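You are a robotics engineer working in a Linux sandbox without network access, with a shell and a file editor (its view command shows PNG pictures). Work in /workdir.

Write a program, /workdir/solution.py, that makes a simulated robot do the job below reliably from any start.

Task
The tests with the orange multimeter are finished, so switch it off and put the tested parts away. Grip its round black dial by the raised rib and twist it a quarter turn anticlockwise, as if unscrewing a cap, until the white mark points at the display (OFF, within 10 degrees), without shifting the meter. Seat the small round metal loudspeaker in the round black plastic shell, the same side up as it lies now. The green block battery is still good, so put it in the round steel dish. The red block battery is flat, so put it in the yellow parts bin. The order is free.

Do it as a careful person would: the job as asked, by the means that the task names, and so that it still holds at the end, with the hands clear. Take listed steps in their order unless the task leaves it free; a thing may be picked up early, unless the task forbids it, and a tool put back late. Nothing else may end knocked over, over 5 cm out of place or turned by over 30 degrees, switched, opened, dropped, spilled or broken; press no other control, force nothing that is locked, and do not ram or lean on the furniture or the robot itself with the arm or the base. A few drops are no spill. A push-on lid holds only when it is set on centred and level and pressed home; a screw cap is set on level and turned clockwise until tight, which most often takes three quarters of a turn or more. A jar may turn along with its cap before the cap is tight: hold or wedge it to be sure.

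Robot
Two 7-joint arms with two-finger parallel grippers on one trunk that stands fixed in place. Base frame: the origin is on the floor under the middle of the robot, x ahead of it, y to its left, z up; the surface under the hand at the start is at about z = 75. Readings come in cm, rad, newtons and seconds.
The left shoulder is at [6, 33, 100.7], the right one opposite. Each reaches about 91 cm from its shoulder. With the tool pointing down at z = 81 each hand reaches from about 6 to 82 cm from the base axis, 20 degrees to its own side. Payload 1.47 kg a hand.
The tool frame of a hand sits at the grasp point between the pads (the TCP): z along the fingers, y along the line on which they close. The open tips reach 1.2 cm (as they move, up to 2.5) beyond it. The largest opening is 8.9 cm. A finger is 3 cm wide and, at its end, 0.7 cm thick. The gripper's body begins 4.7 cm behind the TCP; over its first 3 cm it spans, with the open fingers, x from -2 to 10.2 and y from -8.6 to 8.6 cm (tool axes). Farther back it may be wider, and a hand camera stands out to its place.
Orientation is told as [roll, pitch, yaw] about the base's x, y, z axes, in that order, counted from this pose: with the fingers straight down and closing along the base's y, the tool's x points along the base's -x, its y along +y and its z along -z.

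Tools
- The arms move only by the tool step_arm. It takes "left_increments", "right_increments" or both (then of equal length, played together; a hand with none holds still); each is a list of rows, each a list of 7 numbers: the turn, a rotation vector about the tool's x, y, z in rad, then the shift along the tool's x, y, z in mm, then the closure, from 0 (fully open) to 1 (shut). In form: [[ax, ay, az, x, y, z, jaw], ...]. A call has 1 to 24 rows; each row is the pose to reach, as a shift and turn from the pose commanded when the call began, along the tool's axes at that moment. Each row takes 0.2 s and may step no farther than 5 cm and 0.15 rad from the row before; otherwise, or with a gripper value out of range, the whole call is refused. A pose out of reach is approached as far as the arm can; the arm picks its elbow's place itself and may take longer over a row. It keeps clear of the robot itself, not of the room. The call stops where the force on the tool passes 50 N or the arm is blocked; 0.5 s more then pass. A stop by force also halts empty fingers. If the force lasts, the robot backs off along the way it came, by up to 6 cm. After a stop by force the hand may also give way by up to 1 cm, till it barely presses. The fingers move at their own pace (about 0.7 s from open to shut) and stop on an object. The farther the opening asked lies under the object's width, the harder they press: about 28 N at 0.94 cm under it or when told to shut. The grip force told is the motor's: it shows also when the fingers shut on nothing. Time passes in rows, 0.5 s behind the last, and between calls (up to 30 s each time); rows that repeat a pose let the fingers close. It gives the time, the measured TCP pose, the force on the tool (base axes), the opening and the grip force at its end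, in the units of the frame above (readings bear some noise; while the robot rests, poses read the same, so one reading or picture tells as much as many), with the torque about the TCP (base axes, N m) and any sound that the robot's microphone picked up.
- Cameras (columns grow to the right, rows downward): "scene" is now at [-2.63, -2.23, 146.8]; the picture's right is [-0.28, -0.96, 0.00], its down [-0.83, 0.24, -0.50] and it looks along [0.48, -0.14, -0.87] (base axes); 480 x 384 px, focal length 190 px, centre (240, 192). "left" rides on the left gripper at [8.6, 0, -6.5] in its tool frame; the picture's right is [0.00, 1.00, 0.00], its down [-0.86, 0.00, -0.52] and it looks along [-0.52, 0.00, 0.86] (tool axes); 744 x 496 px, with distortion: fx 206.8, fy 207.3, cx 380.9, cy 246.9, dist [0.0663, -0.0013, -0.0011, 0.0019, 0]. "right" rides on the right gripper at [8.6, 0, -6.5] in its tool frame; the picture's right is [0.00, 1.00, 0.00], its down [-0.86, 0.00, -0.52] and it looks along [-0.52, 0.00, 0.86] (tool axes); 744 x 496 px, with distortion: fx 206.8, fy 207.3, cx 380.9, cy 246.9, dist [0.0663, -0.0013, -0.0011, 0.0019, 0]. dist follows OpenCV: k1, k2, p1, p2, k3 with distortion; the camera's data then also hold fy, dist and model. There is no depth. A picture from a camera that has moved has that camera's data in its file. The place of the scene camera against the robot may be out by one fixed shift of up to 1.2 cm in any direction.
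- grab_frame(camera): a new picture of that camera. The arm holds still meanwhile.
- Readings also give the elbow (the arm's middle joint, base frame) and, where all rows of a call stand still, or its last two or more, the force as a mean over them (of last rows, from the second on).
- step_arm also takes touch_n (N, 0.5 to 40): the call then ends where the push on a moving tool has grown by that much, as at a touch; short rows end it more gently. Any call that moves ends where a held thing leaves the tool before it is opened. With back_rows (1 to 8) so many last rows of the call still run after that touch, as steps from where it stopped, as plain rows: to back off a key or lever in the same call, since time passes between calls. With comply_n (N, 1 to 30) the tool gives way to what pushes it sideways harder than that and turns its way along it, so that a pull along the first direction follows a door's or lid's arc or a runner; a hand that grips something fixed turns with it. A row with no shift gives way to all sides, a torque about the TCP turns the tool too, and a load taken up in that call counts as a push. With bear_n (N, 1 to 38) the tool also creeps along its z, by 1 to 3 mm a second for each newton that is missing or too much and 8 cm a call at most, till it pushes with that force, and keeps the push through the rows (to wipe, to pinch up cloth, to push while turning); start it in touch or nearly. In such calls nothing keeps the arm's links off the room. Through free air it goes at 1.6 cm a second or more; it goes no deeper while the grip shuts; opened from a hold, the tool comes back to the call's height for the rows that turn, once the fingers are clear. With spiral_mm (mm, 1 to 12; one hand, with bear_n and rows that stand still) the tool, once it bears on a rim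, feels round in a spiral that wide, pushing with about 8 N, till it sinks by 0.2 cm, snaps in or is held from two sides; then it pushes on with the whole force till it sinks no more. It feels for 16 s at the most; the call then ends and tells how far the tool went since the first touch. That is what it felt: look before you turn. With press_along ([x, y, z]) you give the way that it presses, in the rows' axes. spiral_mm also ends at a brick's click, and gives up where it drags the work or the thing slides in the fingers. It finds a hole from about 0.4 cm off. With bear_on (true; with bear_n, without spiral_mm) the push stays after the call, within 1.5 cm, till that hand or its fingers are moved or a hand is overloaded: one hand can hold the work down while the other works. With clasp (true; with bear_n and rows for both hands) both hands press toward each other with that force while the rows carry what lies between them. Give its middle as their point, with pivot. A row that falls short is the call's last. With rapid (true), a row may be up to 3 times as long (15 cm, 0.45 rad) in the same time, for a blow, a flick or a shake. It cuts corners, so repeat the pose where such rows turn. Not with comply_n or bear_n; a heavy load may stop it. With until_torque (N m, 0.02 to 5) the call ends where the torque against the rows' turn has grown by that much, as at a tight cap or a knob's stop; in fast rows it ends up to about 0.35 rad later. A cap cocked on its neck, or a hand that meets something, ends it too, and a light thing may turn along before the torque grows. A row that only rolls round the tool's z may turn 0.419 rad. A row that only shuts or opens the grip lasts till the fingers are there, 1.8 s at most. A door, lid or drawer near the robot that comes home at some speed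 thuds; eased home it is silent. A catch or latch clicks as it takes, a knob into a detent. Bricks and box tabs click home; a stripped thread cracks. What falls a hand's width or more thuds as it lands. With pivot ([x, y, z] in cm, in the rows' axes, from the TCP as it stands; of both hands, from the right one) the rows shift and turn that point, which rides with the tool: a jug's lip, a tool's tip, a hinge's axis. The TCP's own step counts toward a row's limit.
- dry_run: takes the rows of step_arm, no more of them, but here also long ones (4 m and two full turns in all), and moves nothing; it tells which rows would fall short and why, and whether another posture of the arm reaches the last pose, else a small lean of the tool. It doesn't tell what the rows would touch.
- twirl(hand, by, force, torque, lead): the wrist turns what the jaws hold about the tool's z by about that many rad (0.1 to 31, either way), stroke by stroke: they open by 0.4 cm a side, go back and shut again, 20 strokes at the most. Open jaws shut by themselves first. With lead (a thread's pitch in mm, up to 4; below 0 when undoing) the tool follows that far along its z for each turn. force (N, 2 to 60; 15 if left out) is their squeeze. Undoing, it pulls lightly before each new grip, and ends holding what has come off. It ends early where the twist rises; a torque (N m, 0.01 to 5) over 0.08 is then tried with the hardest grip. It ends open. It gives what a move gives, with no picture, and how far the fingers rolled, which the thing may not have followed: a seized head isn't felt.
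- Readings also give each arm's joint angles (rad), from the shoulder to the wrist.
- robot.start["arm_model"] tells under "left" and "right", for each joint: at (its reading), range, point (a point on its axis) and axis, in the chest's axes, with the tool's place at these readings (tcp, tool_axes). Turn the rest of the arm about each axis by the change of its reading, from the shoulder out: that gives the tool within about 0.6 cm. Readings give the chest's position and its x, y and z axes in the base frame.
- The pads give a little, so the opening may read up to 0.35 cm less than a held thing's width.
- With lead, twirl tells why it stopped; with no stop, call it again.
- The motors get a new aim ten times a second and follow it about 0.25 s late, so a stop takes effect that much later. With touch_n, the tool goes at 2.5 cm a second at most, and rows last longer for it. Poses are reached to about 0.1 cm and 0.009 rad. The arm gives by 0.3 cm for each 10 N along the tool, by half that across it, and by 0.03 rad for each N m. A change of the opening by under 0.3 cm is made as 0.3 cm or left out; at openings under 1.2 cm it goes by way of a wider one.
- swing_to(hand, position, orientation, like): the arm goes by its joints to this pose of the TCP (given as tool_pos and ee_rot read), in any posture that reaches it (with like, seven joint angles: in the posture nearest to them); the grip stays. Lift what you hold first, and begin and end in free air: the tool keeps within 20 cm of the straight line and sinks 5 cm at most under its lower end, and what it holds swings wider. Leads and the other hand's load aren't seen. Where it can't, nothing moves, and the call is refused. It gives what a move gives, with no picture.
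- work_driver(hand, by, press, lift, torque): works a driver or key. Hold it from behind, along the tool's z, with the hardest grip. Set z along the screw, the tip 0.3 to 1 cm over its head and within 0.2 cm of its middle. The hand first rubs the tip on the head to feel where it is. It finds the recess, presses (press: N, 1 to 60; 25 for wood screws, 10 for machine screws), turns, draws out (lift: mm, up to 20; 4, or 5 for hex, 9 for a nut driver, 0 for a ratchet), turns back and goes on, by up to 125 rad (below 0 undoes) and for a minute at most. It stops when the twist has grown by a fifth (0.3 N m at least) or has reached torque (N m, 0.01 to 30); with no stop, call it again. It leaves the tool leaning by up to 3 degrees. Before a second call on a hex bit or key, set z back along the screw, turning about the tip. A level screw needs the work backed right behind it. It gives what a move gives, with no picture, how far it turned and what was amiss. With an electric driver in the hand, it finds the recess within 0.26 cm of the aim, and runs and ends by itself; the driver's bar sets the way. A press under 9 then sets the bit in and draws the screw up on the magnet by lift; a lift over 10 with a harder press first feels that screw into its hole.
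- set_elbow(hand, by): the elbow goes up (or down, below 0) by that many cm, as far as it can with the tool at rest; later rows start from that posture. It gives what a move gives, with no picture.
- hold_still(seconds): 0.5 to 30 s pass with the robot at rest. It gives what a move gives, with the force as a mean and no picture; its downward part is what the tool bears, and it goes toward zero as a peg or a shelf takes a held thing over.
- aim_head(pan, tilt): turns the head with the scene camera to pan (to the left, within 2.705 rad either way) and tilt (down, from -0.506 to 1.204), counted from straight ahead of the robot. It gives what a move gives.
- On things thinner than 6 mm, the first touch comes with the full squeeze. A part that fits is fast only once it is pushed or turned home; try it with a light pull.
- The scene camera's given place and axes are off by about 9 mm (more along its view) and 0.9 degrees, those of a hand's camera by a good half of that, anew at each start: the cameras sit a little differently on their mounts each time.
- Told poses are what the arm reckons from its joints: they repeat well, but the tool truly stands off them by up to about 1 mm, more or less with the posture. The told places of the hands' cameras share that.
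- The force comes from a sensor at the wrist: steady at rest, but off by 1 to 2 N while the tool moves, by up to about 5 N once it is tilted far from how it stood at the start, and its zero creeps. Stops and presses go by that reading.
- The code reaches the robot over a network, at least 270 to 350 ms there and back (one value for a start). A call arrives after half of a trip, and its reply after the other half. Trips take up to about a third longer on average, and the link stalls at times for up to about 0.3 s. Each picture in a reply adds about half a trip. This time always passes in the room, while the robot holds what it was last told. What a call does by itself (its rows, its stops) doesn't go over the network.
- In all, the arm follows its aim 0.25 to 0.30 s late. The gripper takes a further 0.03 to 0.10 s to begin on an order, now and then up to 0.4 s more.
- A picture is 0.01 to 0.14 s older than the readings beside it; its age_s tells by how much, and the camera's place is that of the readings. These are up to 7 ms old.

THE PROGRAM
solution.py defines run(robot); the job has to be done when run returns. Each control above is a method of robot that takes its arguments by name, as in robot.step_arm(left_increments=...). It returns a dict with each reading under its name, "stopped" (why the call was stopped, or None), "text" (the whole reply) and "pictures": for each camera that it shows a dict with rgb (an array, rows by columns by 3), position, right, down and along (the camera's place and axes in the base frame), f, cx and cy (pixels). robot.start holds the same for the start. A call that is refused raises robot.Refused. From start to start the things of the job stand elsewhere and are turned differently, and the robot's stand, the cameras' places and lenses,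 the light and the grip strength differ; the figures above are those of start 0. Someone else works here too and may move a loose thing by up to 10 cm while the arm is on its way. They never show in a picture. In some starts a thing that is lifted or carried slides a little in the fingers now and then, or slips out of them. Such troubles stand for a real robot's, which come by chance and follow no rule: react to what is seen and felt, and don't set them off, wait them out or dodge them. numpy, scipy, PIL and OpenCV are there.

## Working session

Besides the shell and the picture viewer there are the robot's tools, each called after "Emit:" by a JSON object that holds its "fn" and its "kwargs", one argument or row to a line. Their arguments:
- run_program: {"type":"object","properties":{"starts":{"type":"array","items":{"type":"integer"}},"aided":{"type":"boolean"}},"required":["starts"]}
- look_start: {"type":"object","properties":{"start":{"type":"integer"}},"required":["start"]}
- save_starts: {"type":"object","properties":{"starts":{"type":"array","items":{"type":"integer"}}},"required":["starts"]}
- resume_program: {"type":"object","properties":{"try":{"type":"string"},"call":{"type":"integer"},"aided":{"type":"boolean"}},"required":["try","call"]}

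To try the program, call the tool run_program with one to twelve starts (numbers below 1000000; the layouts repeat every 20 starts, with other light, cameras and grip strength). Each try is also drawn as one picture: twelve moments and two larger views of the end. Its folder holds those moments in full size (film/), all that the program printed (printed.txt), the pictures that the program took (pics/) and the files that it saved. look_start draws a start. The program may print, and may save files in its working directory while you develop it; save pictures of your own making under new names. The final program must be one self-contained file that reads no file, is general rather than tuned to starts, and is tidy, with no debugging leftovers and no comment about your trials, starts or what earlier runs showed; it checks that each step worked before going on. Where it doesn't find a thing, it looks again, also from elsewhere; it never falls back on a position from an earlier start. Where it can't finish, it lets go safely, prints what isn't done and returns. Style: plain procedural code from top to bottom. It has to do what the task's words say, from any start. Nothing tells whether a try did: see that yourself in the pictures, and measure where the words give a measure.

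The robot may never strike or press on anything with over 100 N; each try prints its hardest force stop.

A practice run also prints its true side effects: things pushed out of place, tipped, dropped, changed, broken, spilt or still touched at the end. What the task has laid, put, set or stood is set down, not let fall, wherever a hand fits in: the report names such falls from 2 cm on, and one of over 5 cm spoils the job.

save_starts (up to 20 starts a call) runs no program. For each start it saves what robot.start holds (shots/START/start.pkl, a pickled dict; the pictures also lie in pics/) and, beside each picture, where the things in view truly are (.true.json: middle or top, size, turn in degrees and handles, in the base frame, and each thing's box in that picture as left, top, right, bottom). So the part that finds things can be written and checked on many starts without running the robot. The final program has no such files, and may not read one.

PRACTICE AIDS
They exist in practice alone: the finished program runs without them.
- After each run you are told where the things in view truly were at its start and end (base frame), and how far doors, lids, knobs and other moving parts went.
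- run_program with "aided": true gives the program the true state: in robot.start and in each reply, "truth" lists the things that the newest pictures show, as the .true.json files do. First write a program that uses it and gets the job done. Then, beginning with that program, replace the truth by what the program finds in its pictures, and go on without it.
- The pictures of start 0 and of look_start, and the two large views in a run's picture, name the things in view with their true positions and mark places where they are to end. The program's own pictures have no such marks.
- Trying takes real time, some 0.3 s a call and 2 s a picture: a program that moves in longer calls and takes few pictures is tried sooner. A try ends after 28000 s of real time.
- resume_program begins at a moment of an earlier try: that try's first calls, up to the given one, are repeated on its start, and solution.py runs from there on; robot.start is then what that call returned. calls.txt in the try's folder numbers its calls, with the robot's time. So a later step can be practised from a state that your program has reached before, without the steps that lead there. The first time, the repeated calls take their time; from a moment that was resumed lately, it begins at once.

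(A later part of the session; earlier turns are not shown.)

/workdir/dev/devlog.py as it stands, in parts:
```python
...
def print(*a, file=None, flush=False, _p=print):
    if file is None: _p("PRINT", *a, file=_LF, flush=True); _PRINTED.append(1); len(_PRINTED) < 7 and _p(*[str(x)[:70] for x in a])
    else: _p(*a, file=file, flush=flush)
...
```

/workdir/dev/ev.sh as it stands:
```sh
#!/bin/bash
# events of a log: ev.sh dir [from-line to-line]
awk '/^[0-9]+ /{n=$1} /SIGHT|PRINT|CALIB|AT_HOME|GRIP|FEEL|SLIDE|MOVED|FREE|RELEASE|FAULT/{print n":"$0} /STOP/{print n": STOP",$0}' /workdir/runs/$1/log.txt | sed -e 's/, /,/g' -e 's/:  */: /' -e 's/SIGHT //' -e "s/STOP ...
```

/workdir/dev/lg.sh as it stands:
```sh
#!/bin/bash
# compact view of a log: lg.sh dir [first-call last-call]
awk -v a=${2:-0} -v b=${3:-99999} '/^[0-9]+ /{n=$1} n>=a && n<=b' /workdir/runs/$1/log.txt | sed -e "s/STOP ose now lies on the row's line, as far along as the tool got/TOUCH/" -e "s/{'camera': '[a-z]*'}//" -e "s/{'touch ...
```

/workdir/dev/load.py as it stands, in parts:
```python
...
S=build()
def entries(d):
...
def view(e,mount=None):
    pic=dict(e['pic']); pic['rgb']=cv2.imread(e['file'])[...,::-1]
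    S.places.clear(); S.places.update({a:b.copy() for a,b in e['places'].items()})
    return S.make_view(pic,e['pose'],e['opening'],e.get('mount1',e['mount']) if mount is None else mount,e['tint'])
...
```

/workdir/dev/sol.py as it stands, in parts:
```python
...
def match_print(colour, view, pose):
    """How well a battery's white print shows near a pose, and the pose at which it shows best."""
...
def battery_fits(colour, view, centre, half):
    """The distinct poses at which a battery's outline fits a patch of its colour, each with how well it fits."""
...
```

Emit:
{"fn": "run_program", "kwargs": {
  "starts": [148890,20060,20058,20076,20110,20086,20109,20094,20149,20022,20040,20112]
}}

```text
start 148890: the program ran to its end; ended at 271 s after 170 calls; force stops 0; side effects: none; picture: runs/029_start148890/film.png
truly, at the start (base frame, cm): multimeter dial middle [39.5, 25.0, 78.4], turned to 90.0 degrees (shut 0.0, open 90.0); spare loudspeaker middle [56.7, -23.7, 75.9], turned -37.0 degrees; round speaker shell middle [56.8, -10.4, 75.8], turned 170.0 degrees; green nine volt battery middle [50.5, -33.8, 75.8], turned 133.0 degrees; screw dish top [40.6, -15.5, 76.4], turned 61.0 degrees; red nine volt battery middle [38.8, -29.7, 75.8], turned 128.0 degrees; scrap box top [53.6, -46.5, 75.4], turned 94.0 degrees; parts bin middle [53.6, -46.5, 81.2], turned 94.0 degrees; red probe middle [48.5, -0.5, 75.7], turned 8.0 degrees; black probe middle [50.0, 3.0, 75.7], turned 8.0 degrees; small motor middle [52.7, 9.6, 76.0], turned -122.0 degrees; red test lead middle [36.2, 4.4, 75.7]; cut mains lead middle [50.0, 10.2, 75.4]; black test lead middle [37.3, 9.3, 75.9]; roll of clear tape middle [40.0, 14.2, 75.9], turned -90.0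 degrees; steel parts dish middle [40.6, -15.5, 77.1], turned 61.0 degrees
truly, at the end (base frame, cm): multimeter dial middle [39.5, 25.0, 78.4], turned to -0.2 degrees (shut 0.0, open 90.0); spare loudspeaker middle [57.0, -10.4, 76.8], turned -18.0 degrees; round speaker shell middle [57.0, -10.4, 75.8], turned 171.0 degrees; green nine volt battery middle [40.9, -15.8, 77.2], turned 58.0 degrees; screw dish top [40.6, -15.5, 76.4], turned 61.0 degrees; red nine volt battery middle [53.5, -46.6, 76.2], turned 4.0 degrees; scrap box top [53.6, -46.5, 75.4], turned 94.0 degrees; parts bin middle [53.6, -46.5, 81.3], turned 94.0 degrees; black lead plug middle [35.0, 19.9, 79.0], turned -53.0 degrees; meter hold button middle [44.6, 25.0, 78.3], slid to -0.0 (shut 0.0, open 0.2); multimeter middle [40.5, 25.8, 77.0], turned -53.0 degrees; red lead plug middle [36.1, 18.5, 79.0], turned -53.0 degrees; small spray bottle trigger middle [82.0, -46.9, 93.0], turned to -0.0 degrees (shut 0.0, open 20.0); power jack middle [43.1, 17.7, 75.4], turned -110.0 degrees; charging port board middle [47.7, 19.5, 75.2], turned -108.0 degrees; roll of clear tape middle [40.0, 14.2, 75.9], turned -90.0 degrees
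truly, parts that move: multimeter dial turns from 0 (shut) to 90 (open) degrees: 90 at the start, -0.3 to 90 on the way, -0.2 at the end; meter hold button slides from 0 (shut) to 2 (open) mm: -0 at the start, -0 to -0 on the way, -0 at the end; glue gun trigger slides from 0 (shut) to 11 (open) mm: -0 at the start, -0 to -0 on the way, -0 at the end; speaker key slides from 0 (shut) to 2 (open) mm: -0 at the start, -0 to -0 on the way, -0 at the end; hash key slides from 0 (shut) to 2 (open) mm: -0 at the start, -0 to -0 on the way, -0 at the end; redial key slides from 0 (shut) to 2 (open) mm: -0 at the start, -0 to -0 on the way, -0 at the end; small spray bottle trigger turns from 0 (shut) to 20 (open) degrees: -0 at the start, -0 to -0 on the way, -0 at the end
The multimeter is off and the parts are put away.

start 20060: the program ran to its end; ended at 325 s after 194 calls; force stops 0; side effects: none; picture: runs/029_start20060/film.png
truly, at the start (base frame, cm): multimeter dial middle [34.5, 30.0, 78.4], turned to 90.0 degrees (shut 0.0, open 90.0); spare loudspeaker middle [59.4, -18.2, 75.9], turned -13.0 degrees; round speaker shell middle [51.0, -4.0, 75.8], turned -90.0 degrees; green nine volt battery middle [31.7, -38.8, 75.8], turned 57.0 degrees; screw dish top [34.0, -12.7, 76.4], turned 10.0 degrees; red nine volt battery middle [42.6, -27.1, 75.8], turned 30.0 degrees; scrap box top [48.0, -39.0, 75.4], turned -90.0 degrees; red probe middle [43.5, 4.5, 75.7], turned 8.0 degrees; black probe middle [45.0, 8.0, 75.7], turned 8.0 degrees; small motor middle [47.7, 14.6, 76.0], turned -122.0 degrees; cut mains lead middle [45.0, 15.2, 75.4]; charging plug middle [59.2, 9.0, 75.3], turned 10.0 degrees; red test lead middle [31.2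, 9.4, 75.7]; parts bin middle [48.0, -39.0, 81.2], turned -90.0 degrees; black test lead middle [32.3, 14.3, 75.9]; phone charger middle [67.0, -0.4, 77.1], turned -70.0 degrees
truly, at the end (base frame, cm): multimeter dial middle [34.5, 30.0, 78.4], turned to 0.2 degrees (shut 0.0, open 90.0); spare loudspeaker middle [50.9, -3.9, 76.8], turned 16.0 degrees; round speaker shell middle [50.8, -3.9, 75.8], turned -89.0 degrees; green nine volt battery middle [33.9, -12.7, 77.2], turned 98.0 degrees; screw dish top [34.0, -12.7, 76.4], turned 10.0 degrees; red nine volt battery middle [45.6, -39.1, 76.2], turned 0.0 degrees; scrap box top [48.0, -39.0, 75.4], turned -90.0 degrees; parts bin middle [48.0, -39.0, 81.3], turned -90.0 degrees; meter hold button middle [39.6, 29.9, 78.3], slid to -0.0 (shut 0.0, open 0.2); black lead plug middle [30.0, 24.9, 79.0], turned -53.0 degrees; multimeter middle [35.5, 30.7, 77.0], turned -53.0 degrees; red lead plug middle [31.1, 23.5, 79.0], turned -53.0 degrees; power jack middle [38.1, 22.7, 75.4], turned -110.0 degrees; charging port board middle [42.7, 24.5, 75.2], turned -108.0 degrees; roll of clear tape middle [34.9, 19.2, 75.9], turned -90.0 degrees; blue screwdriver middle [46.3, 42.9, 75.9], turned 174.0 degrees
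truly, parts that move: multimeter dial turns from 0 (shut) to 90 (open) degrees: 90 at the start, -0.7 to 90 on the way, 0.2 at the end; meter hold button slides from 0 (shut) to 2 (open) mm: -0 at the start, -0 to -0 on the way, -0 at the end; speaker key slides from 0 (shut) to 2 (open) mm: -0 at the start, -0 to -0 on the way, -0 at the end; socket board switch turns from -12 (shut) to 12 (open) degrees: -12 at the start, -12 to -12 on the way, -12 at the end
The multimeter is off and the parts are put away.

start 20058: the program ran to its end; ended at 294 s after 168 calls; force stops 0; side effects: none; picture: runs/029_start20058/film.png
truly, at the start (base frame, cm): multimeter dial middle [34.5, 20.0, 78.4], turned to 90.0 degrees (shut 0.0, open 90.0); spare loudspeaker middle [57.8, -43.8, 75.9], turned 96.0 degrees; round speaker shell middle [51.0, -14.0, 75.8], turned -90.0 degrees; green nine volt battery middle [51.8, -34.4, 75.8], turned -6.0 degrees; screw dish top [36.6, -26.7, 76.4], turned -3.0 degrees; red nine volt battery middle [52.3, -24.8, 75.8], turned 116.0 degrees; scrap box top [40.9, -49.2, 75.4], turned 90.0 degrees; parts bin middle [40.9, -49.2, 81.2], turned 90.0 degrees; small motor middle [47.7, 4.6, 76.0], turned -122.0 degrees; black probe middle [45.0, -2.0, 75.7], turned 8.0 degrees; red probe middle [43.5, -5.5, 75.7], turned 8.0 degrees; cut mains lead middle [45.0, 5.2, 75.4]; charging plug middle [59.2, -1.0, 75.3], turned 10.0 degrees; glue gun cord middle [51.8, 11.2, 75.7]; roll of clear tape middle [34.9, 9.2, 75.9], turned -90.0 degrees; phone charger middle [67.0, -10.4, 77.1], turned -70.0 degrees
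truly, at the end (base frame, cm): multimeter dial middle [34.5, 20.0, 78.4], turned to 0.2 degrees (shut 0.0, open 90.0); spare loudspeaker middle [51.0, -14.0, 76.8], turned 109.0 degrees; round speaker shell middle [51.0, -14.0, 75.8], turned -90.0 degrees; green nine volt battery middle [37.1, -26.9, 77.2], turned -50.0 degrees; screw dish top [36.6, -26.7, 76.4], turned -3.0 degrees; red nine volt battery middle [40.2, -49.4, 76.2], turned 180.0 degrees; scrap box top [40.9, -49.2, 75.4], turned 90.0 degrees; parts bin middle [40.9, -49.2, 81.3], turned 90.0 degrees; meter hold button middle [39.5, 19.9, 78.3], slid to -0.0 (shut 0.0, open 0.2); multimeter middle [35.4, 20.7, 77.0], turned -53.0 degrees; telephone base middle [44.1, 44.9, 76.7], turned -91.0 degrees; ribbon cable middle [50.0, 42.3, 76.9], its own corners [[47.0, 44.7, 76.2], [47.0, 40.1, 76.2], [51.5, 40.0, 78.8], [51.6, 44.6, 78.8]], 47% lying open; black lead plug middle [30.0, 14.9, 79.0], turned -53.0 degrees; blue screwdriver middle [46.3, 32.9, 75.9], turned 174.0 degrees; red lead plug middle [31.0, 13.5, 79.0], turned -53.0 degrees; steel parts dish middle [36.6, -26.7, 77.1], turned -3.0 degrees
truly, parts that move: multimeter dial turns from 0 (shut) to 90 (open) degrees: 90 at the start, -0.9 to 90 on the way, 0.2 at the end; meter hold button slides from 0 (shut) to 2 (open) mm: -0 at the start, -0 to -0 on the way, -0 at the end; speaker key slides from 0 (shut) to 2 (open) mm: -0 at the start, -0 to -0 on the way, -0 at the end; redial key slides from 0 (shut) to 2 (open) mm: -0 at the start, -0 to -0 on the way, -0 at the end; glue gun trigger slides from 0 (shut) to 11 (open) mm: -0 at the start, -0 to -0 on the way, -0 at the end; hash key slides from 0 (shut) to 2 (open) mm: -0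 at the start, -0 to -0 on the way, -0 at the end; zero key slides from 0 (shut) to 2 (open) mm: -0 at the start, -0 to -0 on the way, -0 at the end; nine key slides from 0 (shut) to 2 (open) mm: -0 at the start, -0 to -0 on the way, -0 at the end
The multimeter is off and the parts are put away.

start 20076: the program ran to its end; ended at 272 s after 165 calls; force stops 0; side effects: none; picture: runs/029_start20076/film.png
truly, at the start (base frame, cm): multimeter dial middle [34.5, 30.0, 78.4], turned to 90.0 degrees (shut 0.0, open 90.0); spare loudspeaker middle [63.5, -18.9, 75.9], turned -94.0 degrees; round speaker shell middle [47.3, -5.1, 75.8], turned -97.0 degrees; green nine volt battery middle [31.6, -29.1, 75.8], turned 3.0 degrees; screw dish top [38.9, -18.8, 76.4], turned 177.0 degrees; red nine volt battery middle [54.6, -20.5, 75.8], turned 3.0 degrees; scrap box top [48.0, -39.0, 75.4], turned -90.0 degrees; red probe middle [43.5, 4.5, 75.7], turned 8.0 degrees; black probe middle [45.0, 8.0, 75.7], turned 8.0 degrees; small motor middle [47.7, 14.6, 76.0], turned -122.0 degrees; cut mains lead middle [45.0, 15.2, 75.4]; charging plug middle [59.2, 9.0, 75.3], turned 10.0 degrees; red test lead middle [31.2, 9.4, 75.7]; black test lead middle [32.3, 14.3, 75.9]; parts bin middle [48.0, -39.0, 81.2], turned -90.0 degrees; glue gun cord middle [51.8, 21.2, 75.7]
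truly, at the end (base frame, cm): multimeter dial middle [34.4, 29.9, 78.4], turned to 0.0 degrees (shut 0.0, open 90.0); spare loudspeaker middle [47.4, -5.0, 76.8], turned -68.0 degrees; round speaker shell middle [47.4, -5.1, 75.8], turned -97.0 degrees; green nine volt battery middle [38.6, -19.0, 77.2], turned 1.0 degrees; screw dish top [38.9, -18.8, 76.4], turned 177.0 degrees; red nine volt battery middle [45.6, -39.0, 76.2], turned 0.0 degrees; scrap box top [48.0, -39.0, 75.4], turned -90.0 degrees; parts bin middle [48.0, -39.0, 81.3], turned -90.0 degrees; meter hold button middle [39.5, 29.9, 78.3], slid to -0.0 (shut 0.0, open 0.2); black lead plug middle [29.8, 24.9, 79.0], turned -53.0 degrees; multimeter middle [35.4, 30.7, 77.0], turned -53.0 degrees; red lead plug middle [30.9, 23.4, 79.0], turned -53.0 degrees; power jack middle [38.1, 22.7, 75.4], turned -110.0 degrees; charging port board middle [42.7, 24.5, 75.2], turned -108.0 degrees; roll of clear tape middle [35.0, 19.2, 75.9], turned -90.0 degrees; steel parts dish middle [38.9, -18.8, 77.1], turned 177.0 degrees
truly, parts that move: multimeter dial turns from 0 (shut) to 90 (open) degrees: 90 at the start, -0.4 to 90 on the way, 0 at the end; meter hold button slides from 0 (shut) to 2 (open) mm: -0 at the start, -0 to -0 on the way, -0 at the end; speaker key slides from 0 (shut) to 2 (open) mm: -0 at the start, -0 to -0 on the way, -0 at the end; small spray bottle trigger turns from 0 (shut) to 20 (open) degrees: -0 at the start, -0 to -0 on the way, -0 at the end; socket board switch turns from -12 (shut) to 12 (open) degrees: -12 at the start, -12 to -12 on the way, -12 at the end
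The multimeter is off and the parts are put away.

start 20110: the program ran to its end; ended at 275 s after 167 calls; force stops 0; side effects: none; picture: runs/029_start20110/film.png
truly, at the start (base frame, cm): multimeter dial middle [39.5, 25.0, 78.4], turned to 90.0 degrees (shut 0.0, open 90.0); spare loudspeaker middle [56.7, -23.7, 75.9], turned -37.0 degrees; round speaker shell middle [56.8, -10.4, 75.8], turned 171.0 degrees; green nine volt battery middle [50.5, -33.8, 75.8], turned 133.0 degrees; screw dish top [40.6, -15.5, 76.4], turned 61.0 degrees; red nine volt battery middle [38.8, -29.7, 75.8], turned 128.0 degrees; scrap box top [53.6, -46.5, 75.4], turned 94.0 degrees; red probe middle [48.5, -0.5, 75.7], turned 8.0 degrees; black probe middle [50.0, 3.0, 75.7], turned 8.0 degrees; small motor middle [52.7, 9.6, 76.0], turned -122.0 degrees; cut mains lead middle [50.0, 10.2, 75.4]; charging plug middle [64.2, 4.0, 75.3], turned 10.0 degrees; red test lead middle [36.2, 4.4, 75.7]; parts bin middle [53.6, -46.5, 81.2], turned 94.0 degrees; black test lead middle [37.3, 9.3, 75.9]; glue gun cord middle [56.8, 16.2, 75.7]
truly, at the end (base frame, cm): multimeter dial middle [39.5, 25.0, 78.4], turned to -0.1 degrees (shut 0.0, open 90.0); spare loudspeaker middle [56.8, -10.4, 76.8], turned -21.0 degrees; round speaker shell middle [56.8, -10.4, 75.8], turned 171.0 degrees; green nine volt battery middle [40.9, -15.9, 77.2], turned 58.0 degrees; screw dish top [40.6, -15.5, 76.4], turned 61.0 degrees; red nine volt battery middle [53.4, -46.6, 76.2], turned 4.0 degrees; scrap box top [53.6, -46.5, 75.4], turned 94.0 degrees; parts bin middle [53.6, -46.5, 81.3], turned 94.0 degrees; black lead plug middle [35.0, 19.9, 79.0],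 turned -53.0 degrees; meter hold button middle [44.6, 24.9, 78.3], slid to -0.0 (shut 0.0, open 0.2); multimeter middle [40.5, 25.7, 77.0], turned -53.0 degrees; red lead plug middle [36.1, 18.5, 79.0], turned -53.0 degrees; small spray bottle trigger middle [82.0, -46.9, 93.0], turned to -0.0 degrees (shut 0.0, open 20.0); power jack middle [43.1, 17.7, 75.4], turned -110.0 degrees; charging port board middle [47.7, 19.5, 75.2], turned -108.0 degrees; roll of clear tape middle [39.9, 14.2, 75.9], turned -90.0 degrees
truly, parts that move: multimeter dial turns from 0 (shut) to 90 (open) degrees: 90 at the start, -0.6 to 90 on the way, -0.1 at the end; meter hold button slides from 0 (shut) to 2 (open) mm: -0 at the start, -0 to -0 on the way, -0 at the end; glue gun trigger slides from 0 (shut) to 11 (open) mm: -0 at the start, -0 to -0 on the way, -0 at the end; speaker key slides from 0 (shut) to 2 (open) mm: -0 at the start, -0 to -0 on the way, -0 at the end; hash key slides from 0 (shut) to 2 (open) mm: -0 at the start, -0 to -0 on the way, -0 at the end; small spray bottle trigger turns from 0 (shut) to 20 (open) degrees: -0 at the start, -0 to -0 on the way, -0 at the end
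The multimeter is off and the parts are put away.

start 20086: the program ran to its end; ended at 276 s after 171 calls; force stops 0; side effects: none; picture: runs/029_start20086/film.png
truly, at the start (base frame, cm): multimeter dial middle [34.5, 25.0, 78.4], turned to 90.0 degrees (shut 0.0, open 90.0); spare loudspeaker middle [58.9, -30.8, 75.9], turned -83.0 degrees; round speaker shell middle [52.4, -14.3, 75.8], turned -89.0 degrees; green nine volt battery middle [42.4, -35.3, 75.8], turned 44.0 degrees; screw dish top [35.6, -17.7, 76.4], turned 176.0 degrees; red nine volt battery middle [49.4, -7.1, 75.8], turned -35.0 degrees; scrap box top [44.8, -48.3, 75.4], turned 92.0 degrees; parts bin middle [44.8, -48.3, 81.2], turned 92.0 degrees; black probe middle [45.0, 3.0, 75.7], turned 8.0 degrees; red probe middle [43.5, -0.5, 75.7], turned 8.0 degrees; small motor middle [47.7, 9.6, 76.0], turned -122.0 degrees; cut mains lead middle [45.0, 10.2, 75.4]; charging plug middle [59.2, 4.0, 75.3], turned 10.0 degrees; red test lead middle [31.2, 4.4, 75.7]; glue gun cord middle [51.8, 16.2, 75.7]; black test lead middle [32.3, 9.3, 75.9]
truly, at the end (base frame, cm): multimeter dial middle [34.5, 25.0, 78.4], turned to 0.2 degrees (shut 0.0, open 90.0); spare loudspeaker middle [52.5, -14.3, 76.8], turned -52.0 degrees; round speaker shell middle [52.5, -14.3, 75.8], turned -89.0 degrees; green nine volt battery middle [35.4, -18.0, 77.2], turned 44.0 degrees; screw dish top [35.6, -17.7, 76.4], turned 176.0 degrees; red nine volt battery middle [44.2, -48.3, 76.2], turned 2.0 degrees; scrap box top [44.8, -48.3, 75.4], turned 92.0 degrees; parts bin middle [44.8, -48.3, 81.3], turned 92.0 degrees; meter hold button middle [39.6, 24.9, 78.3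], slid to -0.0 (shut 0.0, open 0.2); multimeter middle [35.5, 25.7, 77.0], turned -53.0 degrees; black lead plug middle [30.0, 19.9, 79.0], turned -53.0 degrees; red lead plug middle [31.0, 18.5, 79.0], turned -53.0 degrees; blue screwdriver middle [46.3, 37.9, 75.9], turned 174.0 degrees; charging port board middle [42.7, 19.5, 75.2], turned -108.0 degrees; power jack middle [38.1, 17.7, 75.4], turned -110.0 degrees; ribbon cable middle [50.0, 47.3, 76.9], its own corners [[47.1, 49.7, 76.2], [47.0, 45.1, 76.2], [51.6, 45.0, 78.8], [51.6, 49.6, 78.8]], 47% lying open
truly, parts that move: multimeter dial turns from 0 (shut) to 90 (open) degrees: 90 at the start, -0.8 to 90 on the way, 0.2 at the end; meter hold button slides from 0 (shut) to 2 (open) mm: -0 at the start, -0 to -0 on the way, -0 at the end; glue gun trigger slides from 0 (shut) to 11 (open) mm: -0 at the start, -0 to -0 on the way, -0 at the end; speaker key slides from 0 (shut) to 2 (open) mm: -0 at the start, -0 to -0 on the way, -0 at the end; hash key slides from 0 (shut) to 2 (open) mm: -0 at the start, -0 to -0 on the way, -0 at the end; redial key slides from 0 (shut) to 2 (open) mm: -0 at the start, -0 to -0 on the way, -0 at the end; zero key slides from 0 (shut) to 2 (open) mm: -0 at the start, -0 to -0 on the way, -0 at the end; nine key slides from 0 (shut) to 2 (open) mm: -0 at the start, -0 to -0 on the way, -0 at the end
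The multimeter is off and the parts are put away.

start 20109: the program ran to its end; ended at 268 s after 169 calls; force stops 0; side effects: none; picture: runs/029_start20109/film.png
truly, at the start (base frame, cm): multimeter dial middle [29.5, 25.0, 78.4], turned to 90.0 degrees (shut 0.0, open 90.0); spare loudspeaker middle [52.1, -27.4, 75.9], turned 143.0 degrees; round speaker shell middle [46.4, -10.0, 75.8], turned 15.0 degrees; green nine volt battery middle [25.0, -33.2, 75.8], turned 13.0 degrees; screw dish top [32.4, -21.0, 76.4], turned 4.0 degrees; red nine volt battery middle [44.2, -23.3, 75.8], turned -133.0 degrees; scrap box top [43.0, -44.0, 75.4], turned -90.0 degrees; parts bin middle [43.0, -44.0, 81.2], turned -90.0 degrees; small spray bottle trigger middle [72.0, -46.9, 93.0], turned to -0.0 degrees (shut 0.0, open 20.0); charging plug middle [54.2, 4.0, 75.3], turned 10.0 degrees; small motor middle [42.7, 9.6, 76.0], turned -122.0 degrees; black probe middle [40.0, 3.0, 75.7], turned 8.0 degrees; phone charger middle [62.0, -5.4, 77.1], turned -70.0 degrees; red probe middle [38.5, -0.5, 75.7], turned 8.0 degrees; cut mains lead middle [40.0, 10.2, 75.4]; small spray bottle middle [71.0, -44.0, 86.2], turned 110.0 degrees
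truly, at the end (base frame, cm): multimeter dial middle [29.6, 25.0, 78.4], turned to 0.1 degrees (shut 0.0, open 90.0); spare loudspeaker middle [46.4, -10.0, 76.8], turned 173.0 degrees; round speaker shell middle [46.4, -10.0, 75.8], turned 15.0 degrees; green nine volt battery middle [32.2, -21.4, 77.2], turned 14.0 degrees; screw dish top [32.4, -21.0, 76.4], turned 4.0 degrees; red nine volt battery middle [40.2, -44.1, 76.2], turned 180.0 degrees; scrap box top [43.0, -44.0, 75.4], turned -90.0 degrees; parts bin middle [43.0, -44.0, 81.3], turned -90.0 degrees; meter hold button middle [34.7, 24.9, 78.3], slid to -0.0 (shut 0.0, open 0.2); multimeter middle [30.6, 25.7, 77.0], turned -53.0 degrees; blue screwdriver middle [41.3, 37.9, 75.9], turned 174.0 degrees; black lead plug middle [25.1, 19.9, 79.0], turned -53.0 degrees; red lead plug middle [26.2, 18.4, 79.0], turned -53.0 degrees; glue gun middle [49.2, 25.0, 76.5], turned -68.0 degrees; ribbon cable middle [45.0, 47.3, 76.9], its own corners [[42.1, 49.7, 76.2], [42.0, 45.1, 76.2], [46.6, 45.0, 78.8], [46.6, 49.6, 78.8]], 47% lying open; glue gun trigger middle [49.5, 25.9, 76.5], slid to -0.0 (shut 0.0, open 1.1)
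truly, parts that move: multimeter dial turns from 0 (shut) to 90 (open) degrees: 90 at the start, -1.1 to 90 on the way, 0.1 at the end; small spray bottle trigger turns from 0 (shut) to 20 (open) degrees: -0 at the start, -0 to -0 on the way, -0 at the end; meter hold button slides from 0 (shut) to 2 (open) mm: -0 at the start, -0 to -0 on the way, -0 at the end; glue gun trigger slides from 0 (shut) to 11 (open) mm: -0 at the start, -0 to -0 on the way, -0 at the end; speaker key slides from 0 (shut) to 2 (open) mm: -0 at the start, -0 to -0 on the way, -0 at the end; redial key slides from 0 (shut) to 2 (open) mm: -0 at the start, -0 to -0 on the way, -0 at the end; pause key slides from 0 (shut) to 2 (open) mm: -0 at the start, -0 to -0 on the way, -0 at the end; nine key slides from 0 (shut) to 2 (open) mm: -0 at the start, -0 to -0 on the way, -0 at the end
The multimeter is off and the parts are put away.

start 20094: the program ran to its end; ended at 278 s after 168 calls; force stops 0; side effects: none; picture: runs/029_start20094/film.png
truly, at the start (base frame, cm): multimeter dial middle [39.5, 25.0, 78.4], turned to 90.0 degrees (shut 0.0, open 90.0); spare loudspeaker middle [64.8, -32.1, 75.9], turned 90.0 degrees; round speaker shell middle [56.0, -9.0, 75.8], turned -90.0 degrees; green nine volt battery middle [50.2, -30.5, 75.8], turned -110.0 degrees; screw dish top [43.0, -17.0, 76.4], turned -90.0 degrees; red nine volt battery middle [65.1, -23.1, 75.8], turned 118.0 degrees; scrap box top [49.4, -44.8, 75.4], turned 85.0 degrees; parts bin middle [49.4, -44.8, 81.2], turned 85.0 degrees; red probe middle [48.5, -0.5, 75.7], turned 8.0 degrees; black probe middle [50.0, 3.0, 75.7], turned 8.0 degrees; steel parts dish middle [43.0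, -17.0, 77.1], turned -90.0 degrees; red test lead middle [36.2, 4.4, 75.7]; small motor middle [52.7, 9.6, 76.0], turned -122.0 degrees; cut mains lead middle [50.0, 10.2, 75.4]; black test lead middle [37.3, 9.3, 75.9]; roll of clear tape middle [39.9, 14.2, 75.9], turned -90.0 degrees
truly, at the end (base frame, cm): multimeter dial middle [39.5, 25.0, 78.4], turned to 0.0 degrees (shut 0.0, open 90.0); spare loudspeaker middle [56.1, -9.1, 76.8], turned 90.0 degrees; round speaker shell middle [56.1, -9.0, 75.8], turned -90.0 degrees; green nine volt battery middle [42.9, -16.8, 77.2], turned -125.0 degrees; screw dish top [43.0, -17.0, 76.4], turned -90.0 degrees; red nine volt battery middle [48.7, -44.9, 76.2], turned -6.0 degrees; scrap box top [49.4, -44.8, 75.4], turned 85.0 degrees; parts bin middle [49.4, -44.8, 81.3], turned 85.0 degrees; black lead plug middle [35.0, 19.9, 79.0], turned -53.0 degrees; meter hold button middle [44.6, 24.9, 78.3], slid to -0.0 (shut 0.0, open 0.2); multimeter middle [40.5, 25.7, 77.0], turned -53.0 degrees; red lead plug middle [36.0, 18.5, 79.0], turned -53.0 degrees; power jack middle [43.1, 17.7, 75.4], turned -110.0 degrees; charging port board middle [47.7, 19.5, 75.2], turned -108.0 degrees; roll of clear tape middle [39.9, 14.2, 75.9], turned -90.0 degrees; blue screwdriver middle [51.3, 37.9, 75.9], turned 174.0 degrees
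truly, parts that move: multimeter dial turns from 0 (shut) to 90 (open) degrees: 90 at the start, -0.9 to 90 on the way, 0 at the end; meter hold button slides from 0 (shut) to 2 (open) mm: -0 at the start, -0 to -0 on the way, -0 at the end; glue gun trigger slides from 0 (shut) to 11 (open) mm: -0 at the start, -0 to -0 on the way, -0 at the end; speaker key slides from 0 (shut) to 2 (open) mm: -0 at the start, -0 to -0 on the way, -0 at the end; hash key slides from 0 (shut) to 2 (open) mm: -0 at the start, -0 to -0 on the way, -0 at the end
The multimeter is off and the parts are put away.

start 20149: the program ran to its end; ended at 270 s after 166 calls; force stops 0; side effects: none; picture: runs/029_start20149/film.png
truly, at the start (base frame, cm): multimeter dial middle [29.5, 25.0, 78.4], turned to 90.0 degrees (shut 0.0, open 90.0); spare loudspeaker middle [52.1, -27.4, 75.9], turned 143.0 degrees; round speaker shell middle [46.4, -10.0, 75.8], turned 15.0 degrees; green nine volt battery middle [25.1, -33.2, 75.8], turned 13.0 degrees; screw dish top [32.4, -21.0, 76.4], turned 4.0 degrees; red nine volt battery middle [44.2, -23.3, 75.8], turned -133.0 degrees; scrap box top [43.0, -44.0, 75.4], turned -90.0 degrees; parts bin middle [43.0, -44.0, 81.2], turned -90.0 degrees; phone charger middle [62.0, -5.4, 77.1], turned -70.0 degrees; charging plug middle [54.2, 4.0, 75.3], turned 10.0 degrees; charging cable middle [57.4, -12.0, 75.2]; black probe middle [40.0, 3.0, 75.7], turned 8.0 degrees; small motor middle [42.7, 9.6, 76.0], turned -122.0 degrees; red probe middle [38.5, -0.5, 75.7], turned 8.0 degrees; small spray bottle trigger middle [72.0, -46.9, 93.0], turned to -0.0 degrees (shut 0.0, open 20.0); cut mains lead middle [40.0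, 10.2, 75.4]
truly, at the end (base frame, cm): multimeter dial middle [29.5, 24.9, 78.4], turned to -0.0 degrees (shut 0.0, open 90.0); spare loudspeaker middle [46.6, -9.9, 76.8], turned 172.0 degrees; round speaker shell middle [46.5, -10.0, 75.8], turned 15.0 degrees; green nine volt battery middle [32.4, -21.2, 77.2], turned 13.0 degrees; screw dish top [32.4, -21.0, 76.4], turned 4.0 degrees; red nine volt battery middle [40.5, -44.1, 76.2], turned 180.0 degrees; scrap box top [43.0, -44.0, 75.4], turned -90.0 degrees; parts bin middle [43.0, -44.0, 81.3], turned -90.0 degrees; meter hold button middle [34.5, 24.9, 78.3], slid to -0.0 (shut 0.0, open 0.2); multimeter middle [30.4, 25.7, 77.0], turned -53.0 degrees; blue screwdriver middle [41.3, 37.9, 75.9], turned 174.0 degrees; black lead plug middle [24.9, 19.8, 79.0], turned -53.0 degrees; red lead plug middle [26.0, 18.4, 79.0], turned -53.0 degrees; glue gun middle [49.2, 25.0, 76.5], turned -68.0 degrees; glue gun trigger middle [49.5, 26.0, 76.5], slid to -0.0 (shut 0.0, open 1.1); ribbon cable middle [45.0, 47.3, 76.9], its own corners [[42.0, 49.7, 76.2], [42.0, 45.1, 76.2], [46.5, 45.0, 78.8], [46.6, 49.6, 78.8]], 47% lying open
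truly, parts that move: multimeter dial turns from 0 (shut) to 90 (open) degrees: 90 at the start, -0.6 to 90 on the way, -0 at the end; small spray bottle trigger turns from 0 (shut) to 20 (open) degrees: -0 at the start, -0 to -0 on the way, -0 at the end; glue gun trigger slides from 0 (shut) to 11 (open) mm: -0 at the start, -0 to -0 on the way, -0 at the end; meter hold button slides from 0 (shut) to 2 (open) mm: -0 at the start, -0 to -0 on the way, -0 at the end; speaker key slides from 0 (shut) to 2 (open) mm: -0 at the start, -0 to -0 on the way, -0 at the end; hash key slides from 0 (shut) to 2 (open) mm: -0 at the start, -0 to -0 on the way, -0 at the end; redial key slides from 0 (shut) to 2 (open) mm: -0 at the start, -0 to -0 on the way, -0 at the end; pause key slides from 0 (shut) to 2 (open) mm: -0 at the start, -0 to -0 on the way, -0 at the end
The last look did not show the red battery
The multimeter is off and the parts are put away.

start 20022: the program ran to its end; ended at 279 s after 164 calls; force stops 0; side effects: none; picture: runs/029_start20022/film.png
truly, at the start (base frame, cm): multimeter dial middle [29.5, 20.0, 78.4], turned to 90.0 degrees (shut 0.0, open 90.0); spare loudspeaker middle [55.0, -32.2, 75.9], turned -102.0 degrees; round speaker shell middle [46.0, -14.0, 75.8], turned -90.0 degrees; green nine volt battery middle [36.5, -37.3, 75.8], turned -144.0 degrees; screw dish top [33.4, -23.7, 76.4], turned -95.0 degrees; red nine volt battery middle [46.8, -25.8, 75.8], turned -93.0 degrees; scrap box top [43.0, -49.0, 75.4], turned -90.0 degrees; charging plug middle [54.2, -1.0, 75.3], turned 10.0 degrees; small motor middle [42.7, 4.6, 76.0], turned -122.0 degrees; phone charger middle [62.0, -10.4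, 77.1], turned -70.0 degrees; black probe middle [40.0, -2.0, 75.7], turned 8.0 degrees; red probe middle [38.5, -5.5, 75.7], turned 8.0 degrees; cut mains lead middle [40.0, 5.2, 75.4]; parts bin middle [43.0, -49.0, 81.2], turned -90.0 degrees; glue gun cord middle [46.8, 11.2, 75.7]; charging cable middle [57.4, -17.0, 75.2]
truly, at the end (base frame, cm): multimeter dial middle [29.5, 20.0, 78.4], turned to 0.2 degrees (shut 0.0, open 90.0); spare loudspeaker middle [46.5, -13.7, 76.8], turned -90.0 degrees; round speaker shell middle [46.5, -13.7, 75.8], turned -90.0 degrees; green nine volt battery middle [33.2, -24.0, 77.2], turned 155.0 degrees; screw dish top [33.4, -23.7, 76.4], turned -95.0 degrees; red nine volt battery middle [40.6, -49.1, 76.2], turned -180.0 degrees; scrap box top [43.0, -49.0, 75.4], turned -90.0 degrees; parts bin middle [43.0, -49.0, 81.3], turned -90.0 degrees; meter hold button middle [34.6, 19.9, 78.3], slid to -0.0 (shut 0.0, open 0.2); ribbon cable middle [45.0, 42.3, 76.9], its own corners [[42.1, 44.7, 76.2], [42.0, 40.1, 76.2], [46.6, 40.0, 78.8], [46.6, 44.6, 78.8]], 47% lying open; blue screwdriver middle [41.3, 32.9, 75.9], turned 174.0 degrees; telephone base middle [39.2, 44.9, 76.7], turned -91.0 degrees; multimeter middle [30.5, 20.8, 77.0], turned -54.0 degrees; telephone cover middle [52.2, 44.7, 77.9], turned -91.0 degrees; glue gun middle [49.2, 20.0, 76.5], turned -68.0 degrees; black lead plug middle [24.9, 15.0, 79.0], turned -54.0 degrees
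truly, parts that move: multimeter dial turns from 0 (shut) to 90 (open) degrees: 90 at the start, -0.9 to 90 on the way, 0.2 at the end; speaker key slides from 0 (shut) to 2 (open) mm: -0 at the start, -0 to -0 on the way, -0 at the end; meter hold button slides from 0 (shut) to 2 (open) mm: -0 at the start, -0 to -0 on the way, -0 at the end; glue gun trigger slides from 0 (shut) to 11 (open) mm: -0 at the start, -0 to -0 on the way, -0 at the end; redial key slides from 0 (shut) to 2 (open) mm: -0 at the start, -0 to -0 on the way, -0 at the end; pause key slides from 0 (shut) to 2 (open) mm: -0 at the start, -0 to -0 on the way, -0 at the end; flash key slides from 0 (shut) to 2 (open) mm: -0 at the start, -0 to -0 on the way, -0 at the end; hash key slides from 0 (shut) to 2 (open) mm: -0 at the start, -0 to -0 on the way, -0 at the end
The multimeter is off and the parts are put away.

start 20040: the program ran to its end; ended at 316 s after 190 calls; force stops 0; side effects: none; picture: runs/029_start20040/film.png
truly, at the start (base frame, cm): multimeter dial middle [34.5, 30.0, 78.4], turned to 90.0 degrees (shut 0.0, open 90.0); spare loudspeaker middle [59.4, -18.2, 75.9], turned -13.0 degrees; round speaker shell middle [51.0, -4.0, 75.8], turned -90.0 degrees; green nine volt battery middle [31.7, -38.8, 75.8], turned 57.0 degrees; screw dish top [34.0, -12.7, 76.4], turned 10.0 degrees; red nine volt battery middle [42.6, -27.1, 75.8], turned 30.0 degrees; scrap box top [48.0, -39.0, 75.4], turned -90.0 degrees; parts bin middle [48.0, -39.0, 81.2], turned -90.0 degrees; small spray bottle trigger middle [77.0, -41.9, 93.0], turned to -0.0 degrees (shut 0.0, open 20.0); red probe middle [43.5, 4.5, 75.7], turned 8.0 degrees; black probe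 middle [45.0, 8.0, 75.7], turned 8.0 degrees; red test lead middle [31.2, 9.4, 75.7]; black test lead middle [32.3, 14.3, 75.9]; small motor middle [47.7, 14.6, 76.0], turned -122.0 degrees; small spray bottle middle [76.0, -39.0, 86.2], turned 110.0 degrees; cut mains lead middle [45.0, 15.2, 75.4]
truly, at the end (base frame, cm): multimeter dial middle [34.6, 30.0, 78.4], turned to -0.0 degrees (shut 0.0, open 90.0); spare loudspeaker middle [51.0, -4.1, 76.8], turned 25.0 degrees; round speaker shell middle [51.0, -4.0, 75.8], turned -90.0 degrees; green nine volt battery middle [33.8, -12.7, 77.2], turned 99.0 degrees; screw dish top [34.0, -12.7, 76.4], turned 10.0 degrees; red nine volt battery middle [45.5, -39.2, 76.2], turned 0.0 degrees; scrap box top [48.0, -39.0, 75.4], turned -90.0 degrees; parts bin middle [48.0, -39.0, 81.3], turned -90.0 degrees; meter hold button middle [39.6, 30.0, 78.3], slid to -0.0 (shut 0.0, open 0.2); black lead plug middle [30.1, 24.9, 79.0], turned -53.0 degrees; red lead plug middle [31.2, 23.5, 79.0], turned -53.0 degrees; multimeter middle [35.5, 30.8, 77.0], turned -53.0 degrees; power jack middle [38.1, 22.7, 75.4], turned -110.0 degrees; charging port board middle [42.7, 24.5, 75.2], turned -108.0 degrees; roll of clear tape middle [35.0, 19.2, 75.9], turned -90.0 degrees; blue screwdriver middle [46.3, 42.9, 75.9], turned 174.0 degrees
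truly, parts that move: multimeter dial turns from 0 (shut) to 90 (open) degrees: 90 at the start, -0.9 to 90 on the way, -0 at the end; small spray bottle trigger turns from 0 (shut) to 20 (open) degrees: -0 at the start, -0 to -0 on the way, -0 at the end; meter hold button slides from 0 (shut) to 2 (open) mm: -0 at the start, -0 to -0 on the way, -0 at the end; speaker key slides from 0 (shut) to 2 (open) mm: -0 at the start, -0 to -0 on the way, -0 at the end; socket board switch turns from -12 (shut) to 12 (open) degrees: -12 at the start, -12 to -12 on the way, -12 at the end
The multimeter is off and the parts are put away.

start 20112: the program ran to its end; ended at 283 s after 171 calls; force stops 0; side effects: none; picture: runs/029_start20112/film.png
truly, at the start (base frame, cm): multimeter dial middle [34.5, 30.0, 78.4], turned to 90.0 degrees (shut 0.0, open 90.0); spare loudspeaker middle [56.4, -24.7, 75.9], turned -106.0 degrees; round speaker shell middle [51.0, -4.0, 75.8], turned -90.0 degrees; green nine volt battery middle [30.9, -35.4, 75.8], turned 126.0 degrees; screw dish top [38.0, -12.0, 76.4], turned -90.0 degrees; red nine volt battery middle [43.3, -27.3, 75.8], turned 45.0 degrees; scrap box top [48.0, -39.0, 75.4], turned -90.0 degrees; black probe middle [45.0, 8.0, 75.7], turned 8.0 degrees; red probe middle [43.5, 4.5, 75.7], turned 8.0 degrees; small motor middle [47.7, 14.6, 76.0], turned -122.0 degrees; cut mains lead middle [45.0, 15.2, 75.4]; charging plug middle [59.2, 9.0, 75.3], turned 10.0 degrees; red test lead middle [31.2, 9.4, 75.7]; black test lead middle [32.3, 14.3, 75.9]; glue gun cord middle [51.8, 21.2, 75.7]; roll of clear tape middle [34.9, 19.2, 75.9], turned -90.0 degrees
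truly, at the end (base frame, cm): multimeter dial middle [34.5, 30.0, 78.4], turned to -0.1 degrees (shut 0.0, open 90.0); spare loudspeaker middle [51.2, -4.0, 76.8], turned -107.0 degrees; round speaker shell middle [51.1, -4.0, 75.8], turned -90.0 degrees; green nine volt battery middle [38.1, -11.8, 77.2], turned -115.0 degrees; screw dish top [38.0, -12.0, 76.4], turned -90.0 degrees; red nine volt battery middle [41.9, -39.1, 76.2], turned 0.0 degrees; scrap box top [48.0, -39.0, 75.4], turned -90.0 degrees; parts bin middle [48.0, -39.0, 81.3], turned -90.0 degrees; meter hold button middle [39.5, 30.0, 78.3], slid to -0.0 (shut 0.0, open 0.2); black lead plug middle [30.0, 24.9, 79.0], turned -53.0 degrees; red lead plug middle [31.1, 23.4, 79.0], turned -53.0 degrees; multimeter middle [35.4, 30.7, 77.0], turned -53.0 degrees; power jack middle [38.1, 22.7, 75.4], turned -110.0 degrees; charging port board middle [42.7, 24.5, 75.2], turned -108.0 degrees; roll of clear tape middle [34.9, 19.2, 75.9], turned -90.0 degrees; small spray bottle trigger middle [77.0, -41.9, 93.0], turned to -0.0 degrees (shut 0.0, open 20.0)
truly, parts that move: multimeter dial turns from 0 (shut) to 90 (open) degrees: 90 at the start, -0.8 to 90 on the way, -0.1 at the end; meter hold button slides from 0 (shut) to 2 (open) mm: -0 at the start, -0 to -0 on the way, -0 at the end; speaker key slides from 0 (shut) to 2 (open) mm: -0 at the start, -0 to -0 on the way, -0 at the end; small spray bottle trigger turns from 0 (shut) to 20 (open) degrees: -0 at the start, -0 to -0 on the way, -0 at the end
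The last look did not show the green battery
The multimeter is off and the parts are put away.
```

```bash
cd /workdir/dev && ./ev.sh 029_start20022 1 34; echo; for s in 20149 20112; do grep -n -B4 "last look" ../runs/029_start$s/log.txt | cut -c1-170; done
```

```text
12: CALIBRATE [-0.586,-0.336,0.393,-0.004,0.006,0.002]
12: dial 4 [29.6,20.2]
15: dial 1 [29.59,20.07]
20: dial 1 [29.6,20.06]
22: STOP [29.64,20.05,80.89] [0.003,-0.003,2.208] op 2.17 F [-0.5,0.0,0.2] E130 
31: dial 1 [29.56,20.08]
53: CALIBRATE [0.409,-0.144,1.49,-0.003,0.003,-0.003]
53: bin 7 [42.93,-49.25,3.14]
53: bottle 7 None
53: dish 7 [33.2,-23.6]
53: shell 7 [45.8,-14.0]
53: speaker 7 [55.0,-32.2]
53: green 7 [36.35,-37.31,3.76]
53: red 7 [46.62,-25.75,4.67]
56: bin 1 [42.9,-49.05,3.15]
59: speaker 1 [54.84,-32.18]
59: AT_HOME speaker False
59: GRIP speaker [54.84,-32.18,78.19,0.0,0.0,2.62] 2.7
64: speaker 1 [54.82,-32.23]
69: PLAN_RELEASE [45.83,-13.954,79.38,0.005,0.0,2.618]
74: shell 1 [45.91,-14.04]
74: PLAN_RELEASE [45.923,-13.991,79.38,0.005,0.0,2.88]
79: SPEAKER_SLIDE 0.08
80: STOP [45.91,-14.02,79.82] [0.004,0.005,2.883] op 2.59 F [-0.5,0.3,0.6] E128 
82: FEEL_FOR_SEAT True
87: speaker 1 [46.36,-13.7]
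87: shell 1 [46.38,-13.7]
87: speaker 1 [46.36,-13.7]
87: AT_HOME speaker True
90: green 1 [36.35,-37.31,3.76]
90: AT_HOME green False
90: GRIP green [35.77,-36.49,77.73,0.0,-0.33,5.33] 4.8
95: green 1 [36.4,-37.22,3.76]
100: PLAN_RELEASE [33.325,-23.178,79.659,-0.001,-0.099,4.549]

140-126 t 206.4 r 5  [44.26, -23.2, 94.02] [0.0, -0.002, -2.328] op 4.0 F [0.0, 0.3, 0.3] E130 
141-127 t 211.5 r 21 {'touch_n': 4} [44.22, -23.23, 83.79] [-0.002, -0.002, -2.332] op 4.0 F [0.1, 0.0, -0.1] E130 
142-128 grab_frame {'camera': 'right'}
143-   SIGHT red 1 None
144:PRINT The last look did not show the red battery
106-95 t 165.4 r 4  [30.92, -35.46, 94.04] [-0.003, -0.124, 0.614] op 6.15 F [-0.4, 0.5, 0.2] E110 
107-96 t 171.2 r 22 {'touch_n': 4} [30.84, -35.48, 83.47] [0.0, -0.122, 0.618] op 6.15 F [-0.3, 0.5, 0.2] E122 
108-97 grab_frame {'camera': 'right'}
109-   SIGHT green 1 None
110:PRINT The last look did not show the green battery
```

```bash
cd /workdir/dev && ./lg.sh 029_start20022 76 86; cat > tlast.py <<'E'
from load import *
ims=[]
for d,n in ('029_start20149',128),('029_start20112',97):
    L=entries('/workdir/runs/'+d)
    e=[e for e in L if e['n']==n][0]; v=view(e)
    name,_,c,half,_=e['sights'][0]
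    fits=S.battery_fits(name,v,c,half)
    print(d,name,'mount',e['mount'].round(2),'place',e['places'][name].round(2),[(round(s,2),p.round(2).tolist(),round(float(S.match_print(name,v,p)[0]),2)) for s,p in fits], 'print at place',S.match_print(name,v,e['places'][name]))
    im=cv2.imread(e['file']); im[v['clear']<.5]//=2
    ims.append(im)
cv2.imwrite('a.png',np.hstack(ims))
E
python3 tlast.py
```

```text
76 t 133.8 r 3  [45.99,-14.09,82.48] [0.005,0.005,2.874] op 2.59 F [-0.4,0.3,0.1] E129 
77 t 134.8 r 1  [45.88,-13.94,82.52] [0.004,-0.003,2.883] op 2.59 F [-0.4,0.1,-0.3] E129 
78 t 136.1 r 2 T4 [45.89,-13.95,81.82] [0.004,-0.005,2.883] op 2.59 F [-0.2,0.1,0.2] E129 
79 grab_frame 
   SPEAKER_SLIDE 0.08
80 t 140.5 r 22 T2.5 [45.91,-14.02,79.82] [0.004,0.005,2.883] op 2.59 F [-0.5,0.3,0.6] E128 TOUCH
81 t 142.9 r 8 {'bear_n': 5,'press_along': [-0.004999979166692707,-0.003999939333579365,0.9999795001367079],'comply_n': 1} [45.99,-14.01,79.62] [0.005,0.009,2.884] op 2.5
82 t 160.0 r 8 {'bear_n': 5,'press_along': [-0.008999878500492072,-0.0049997766689033225,0.9999470008056615],'spiral_mm': 5} [46.15,-13.6,79.32] [-0.004,-0.018,2.888] op 
   FEEL_FOR_SEAT True
83 t 161.7 r 1  [46.14,-13.62,79.32] [-0.002,-0.016,2.887] op 3.29 F [-0.7,0.5,0.4] E128 
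84 t 164.5 r 10  [46.14,-13.61,93.84] [-0.002,-0.016,2.887] op 3.29 F [-0.6,0.3,0.3] E130 
86 t 166.1 r 2  [39.22,-11.98,93.93] [0.0,0.0,2.885] op 3.29 F [-0.1,0.2,0.4] E130 
029_start20149 red mount [-0.09 -0.43 -1.55 -0.    0.01 -0.  ] place [ 44.26 -23.25   3.96] [(np.float64(0.87), [44.48, -23.03, 0.78], 0.66), (np.float64(0.49), [44.47, -23.04, 0.61], 0.66)] print at place (np.float32(0.65841424), array([ 44.32800455, -23.24511552,   3.95579759]))
029_start20112 green mount [ 0.42 -0.27 -0.95 -0.02 -0.    0.01] place [ 31.02 -35.39   2.18] [(np.float64(0.57), [29.87, -35.73, 1.68], 0.25), (np.float64(0.52), [29.83, -36.43, 1.51], 0.28)] print at place (np.float32(0.68959844), array([ 31.02014965, -35.38829954,   2.18492236]))
```

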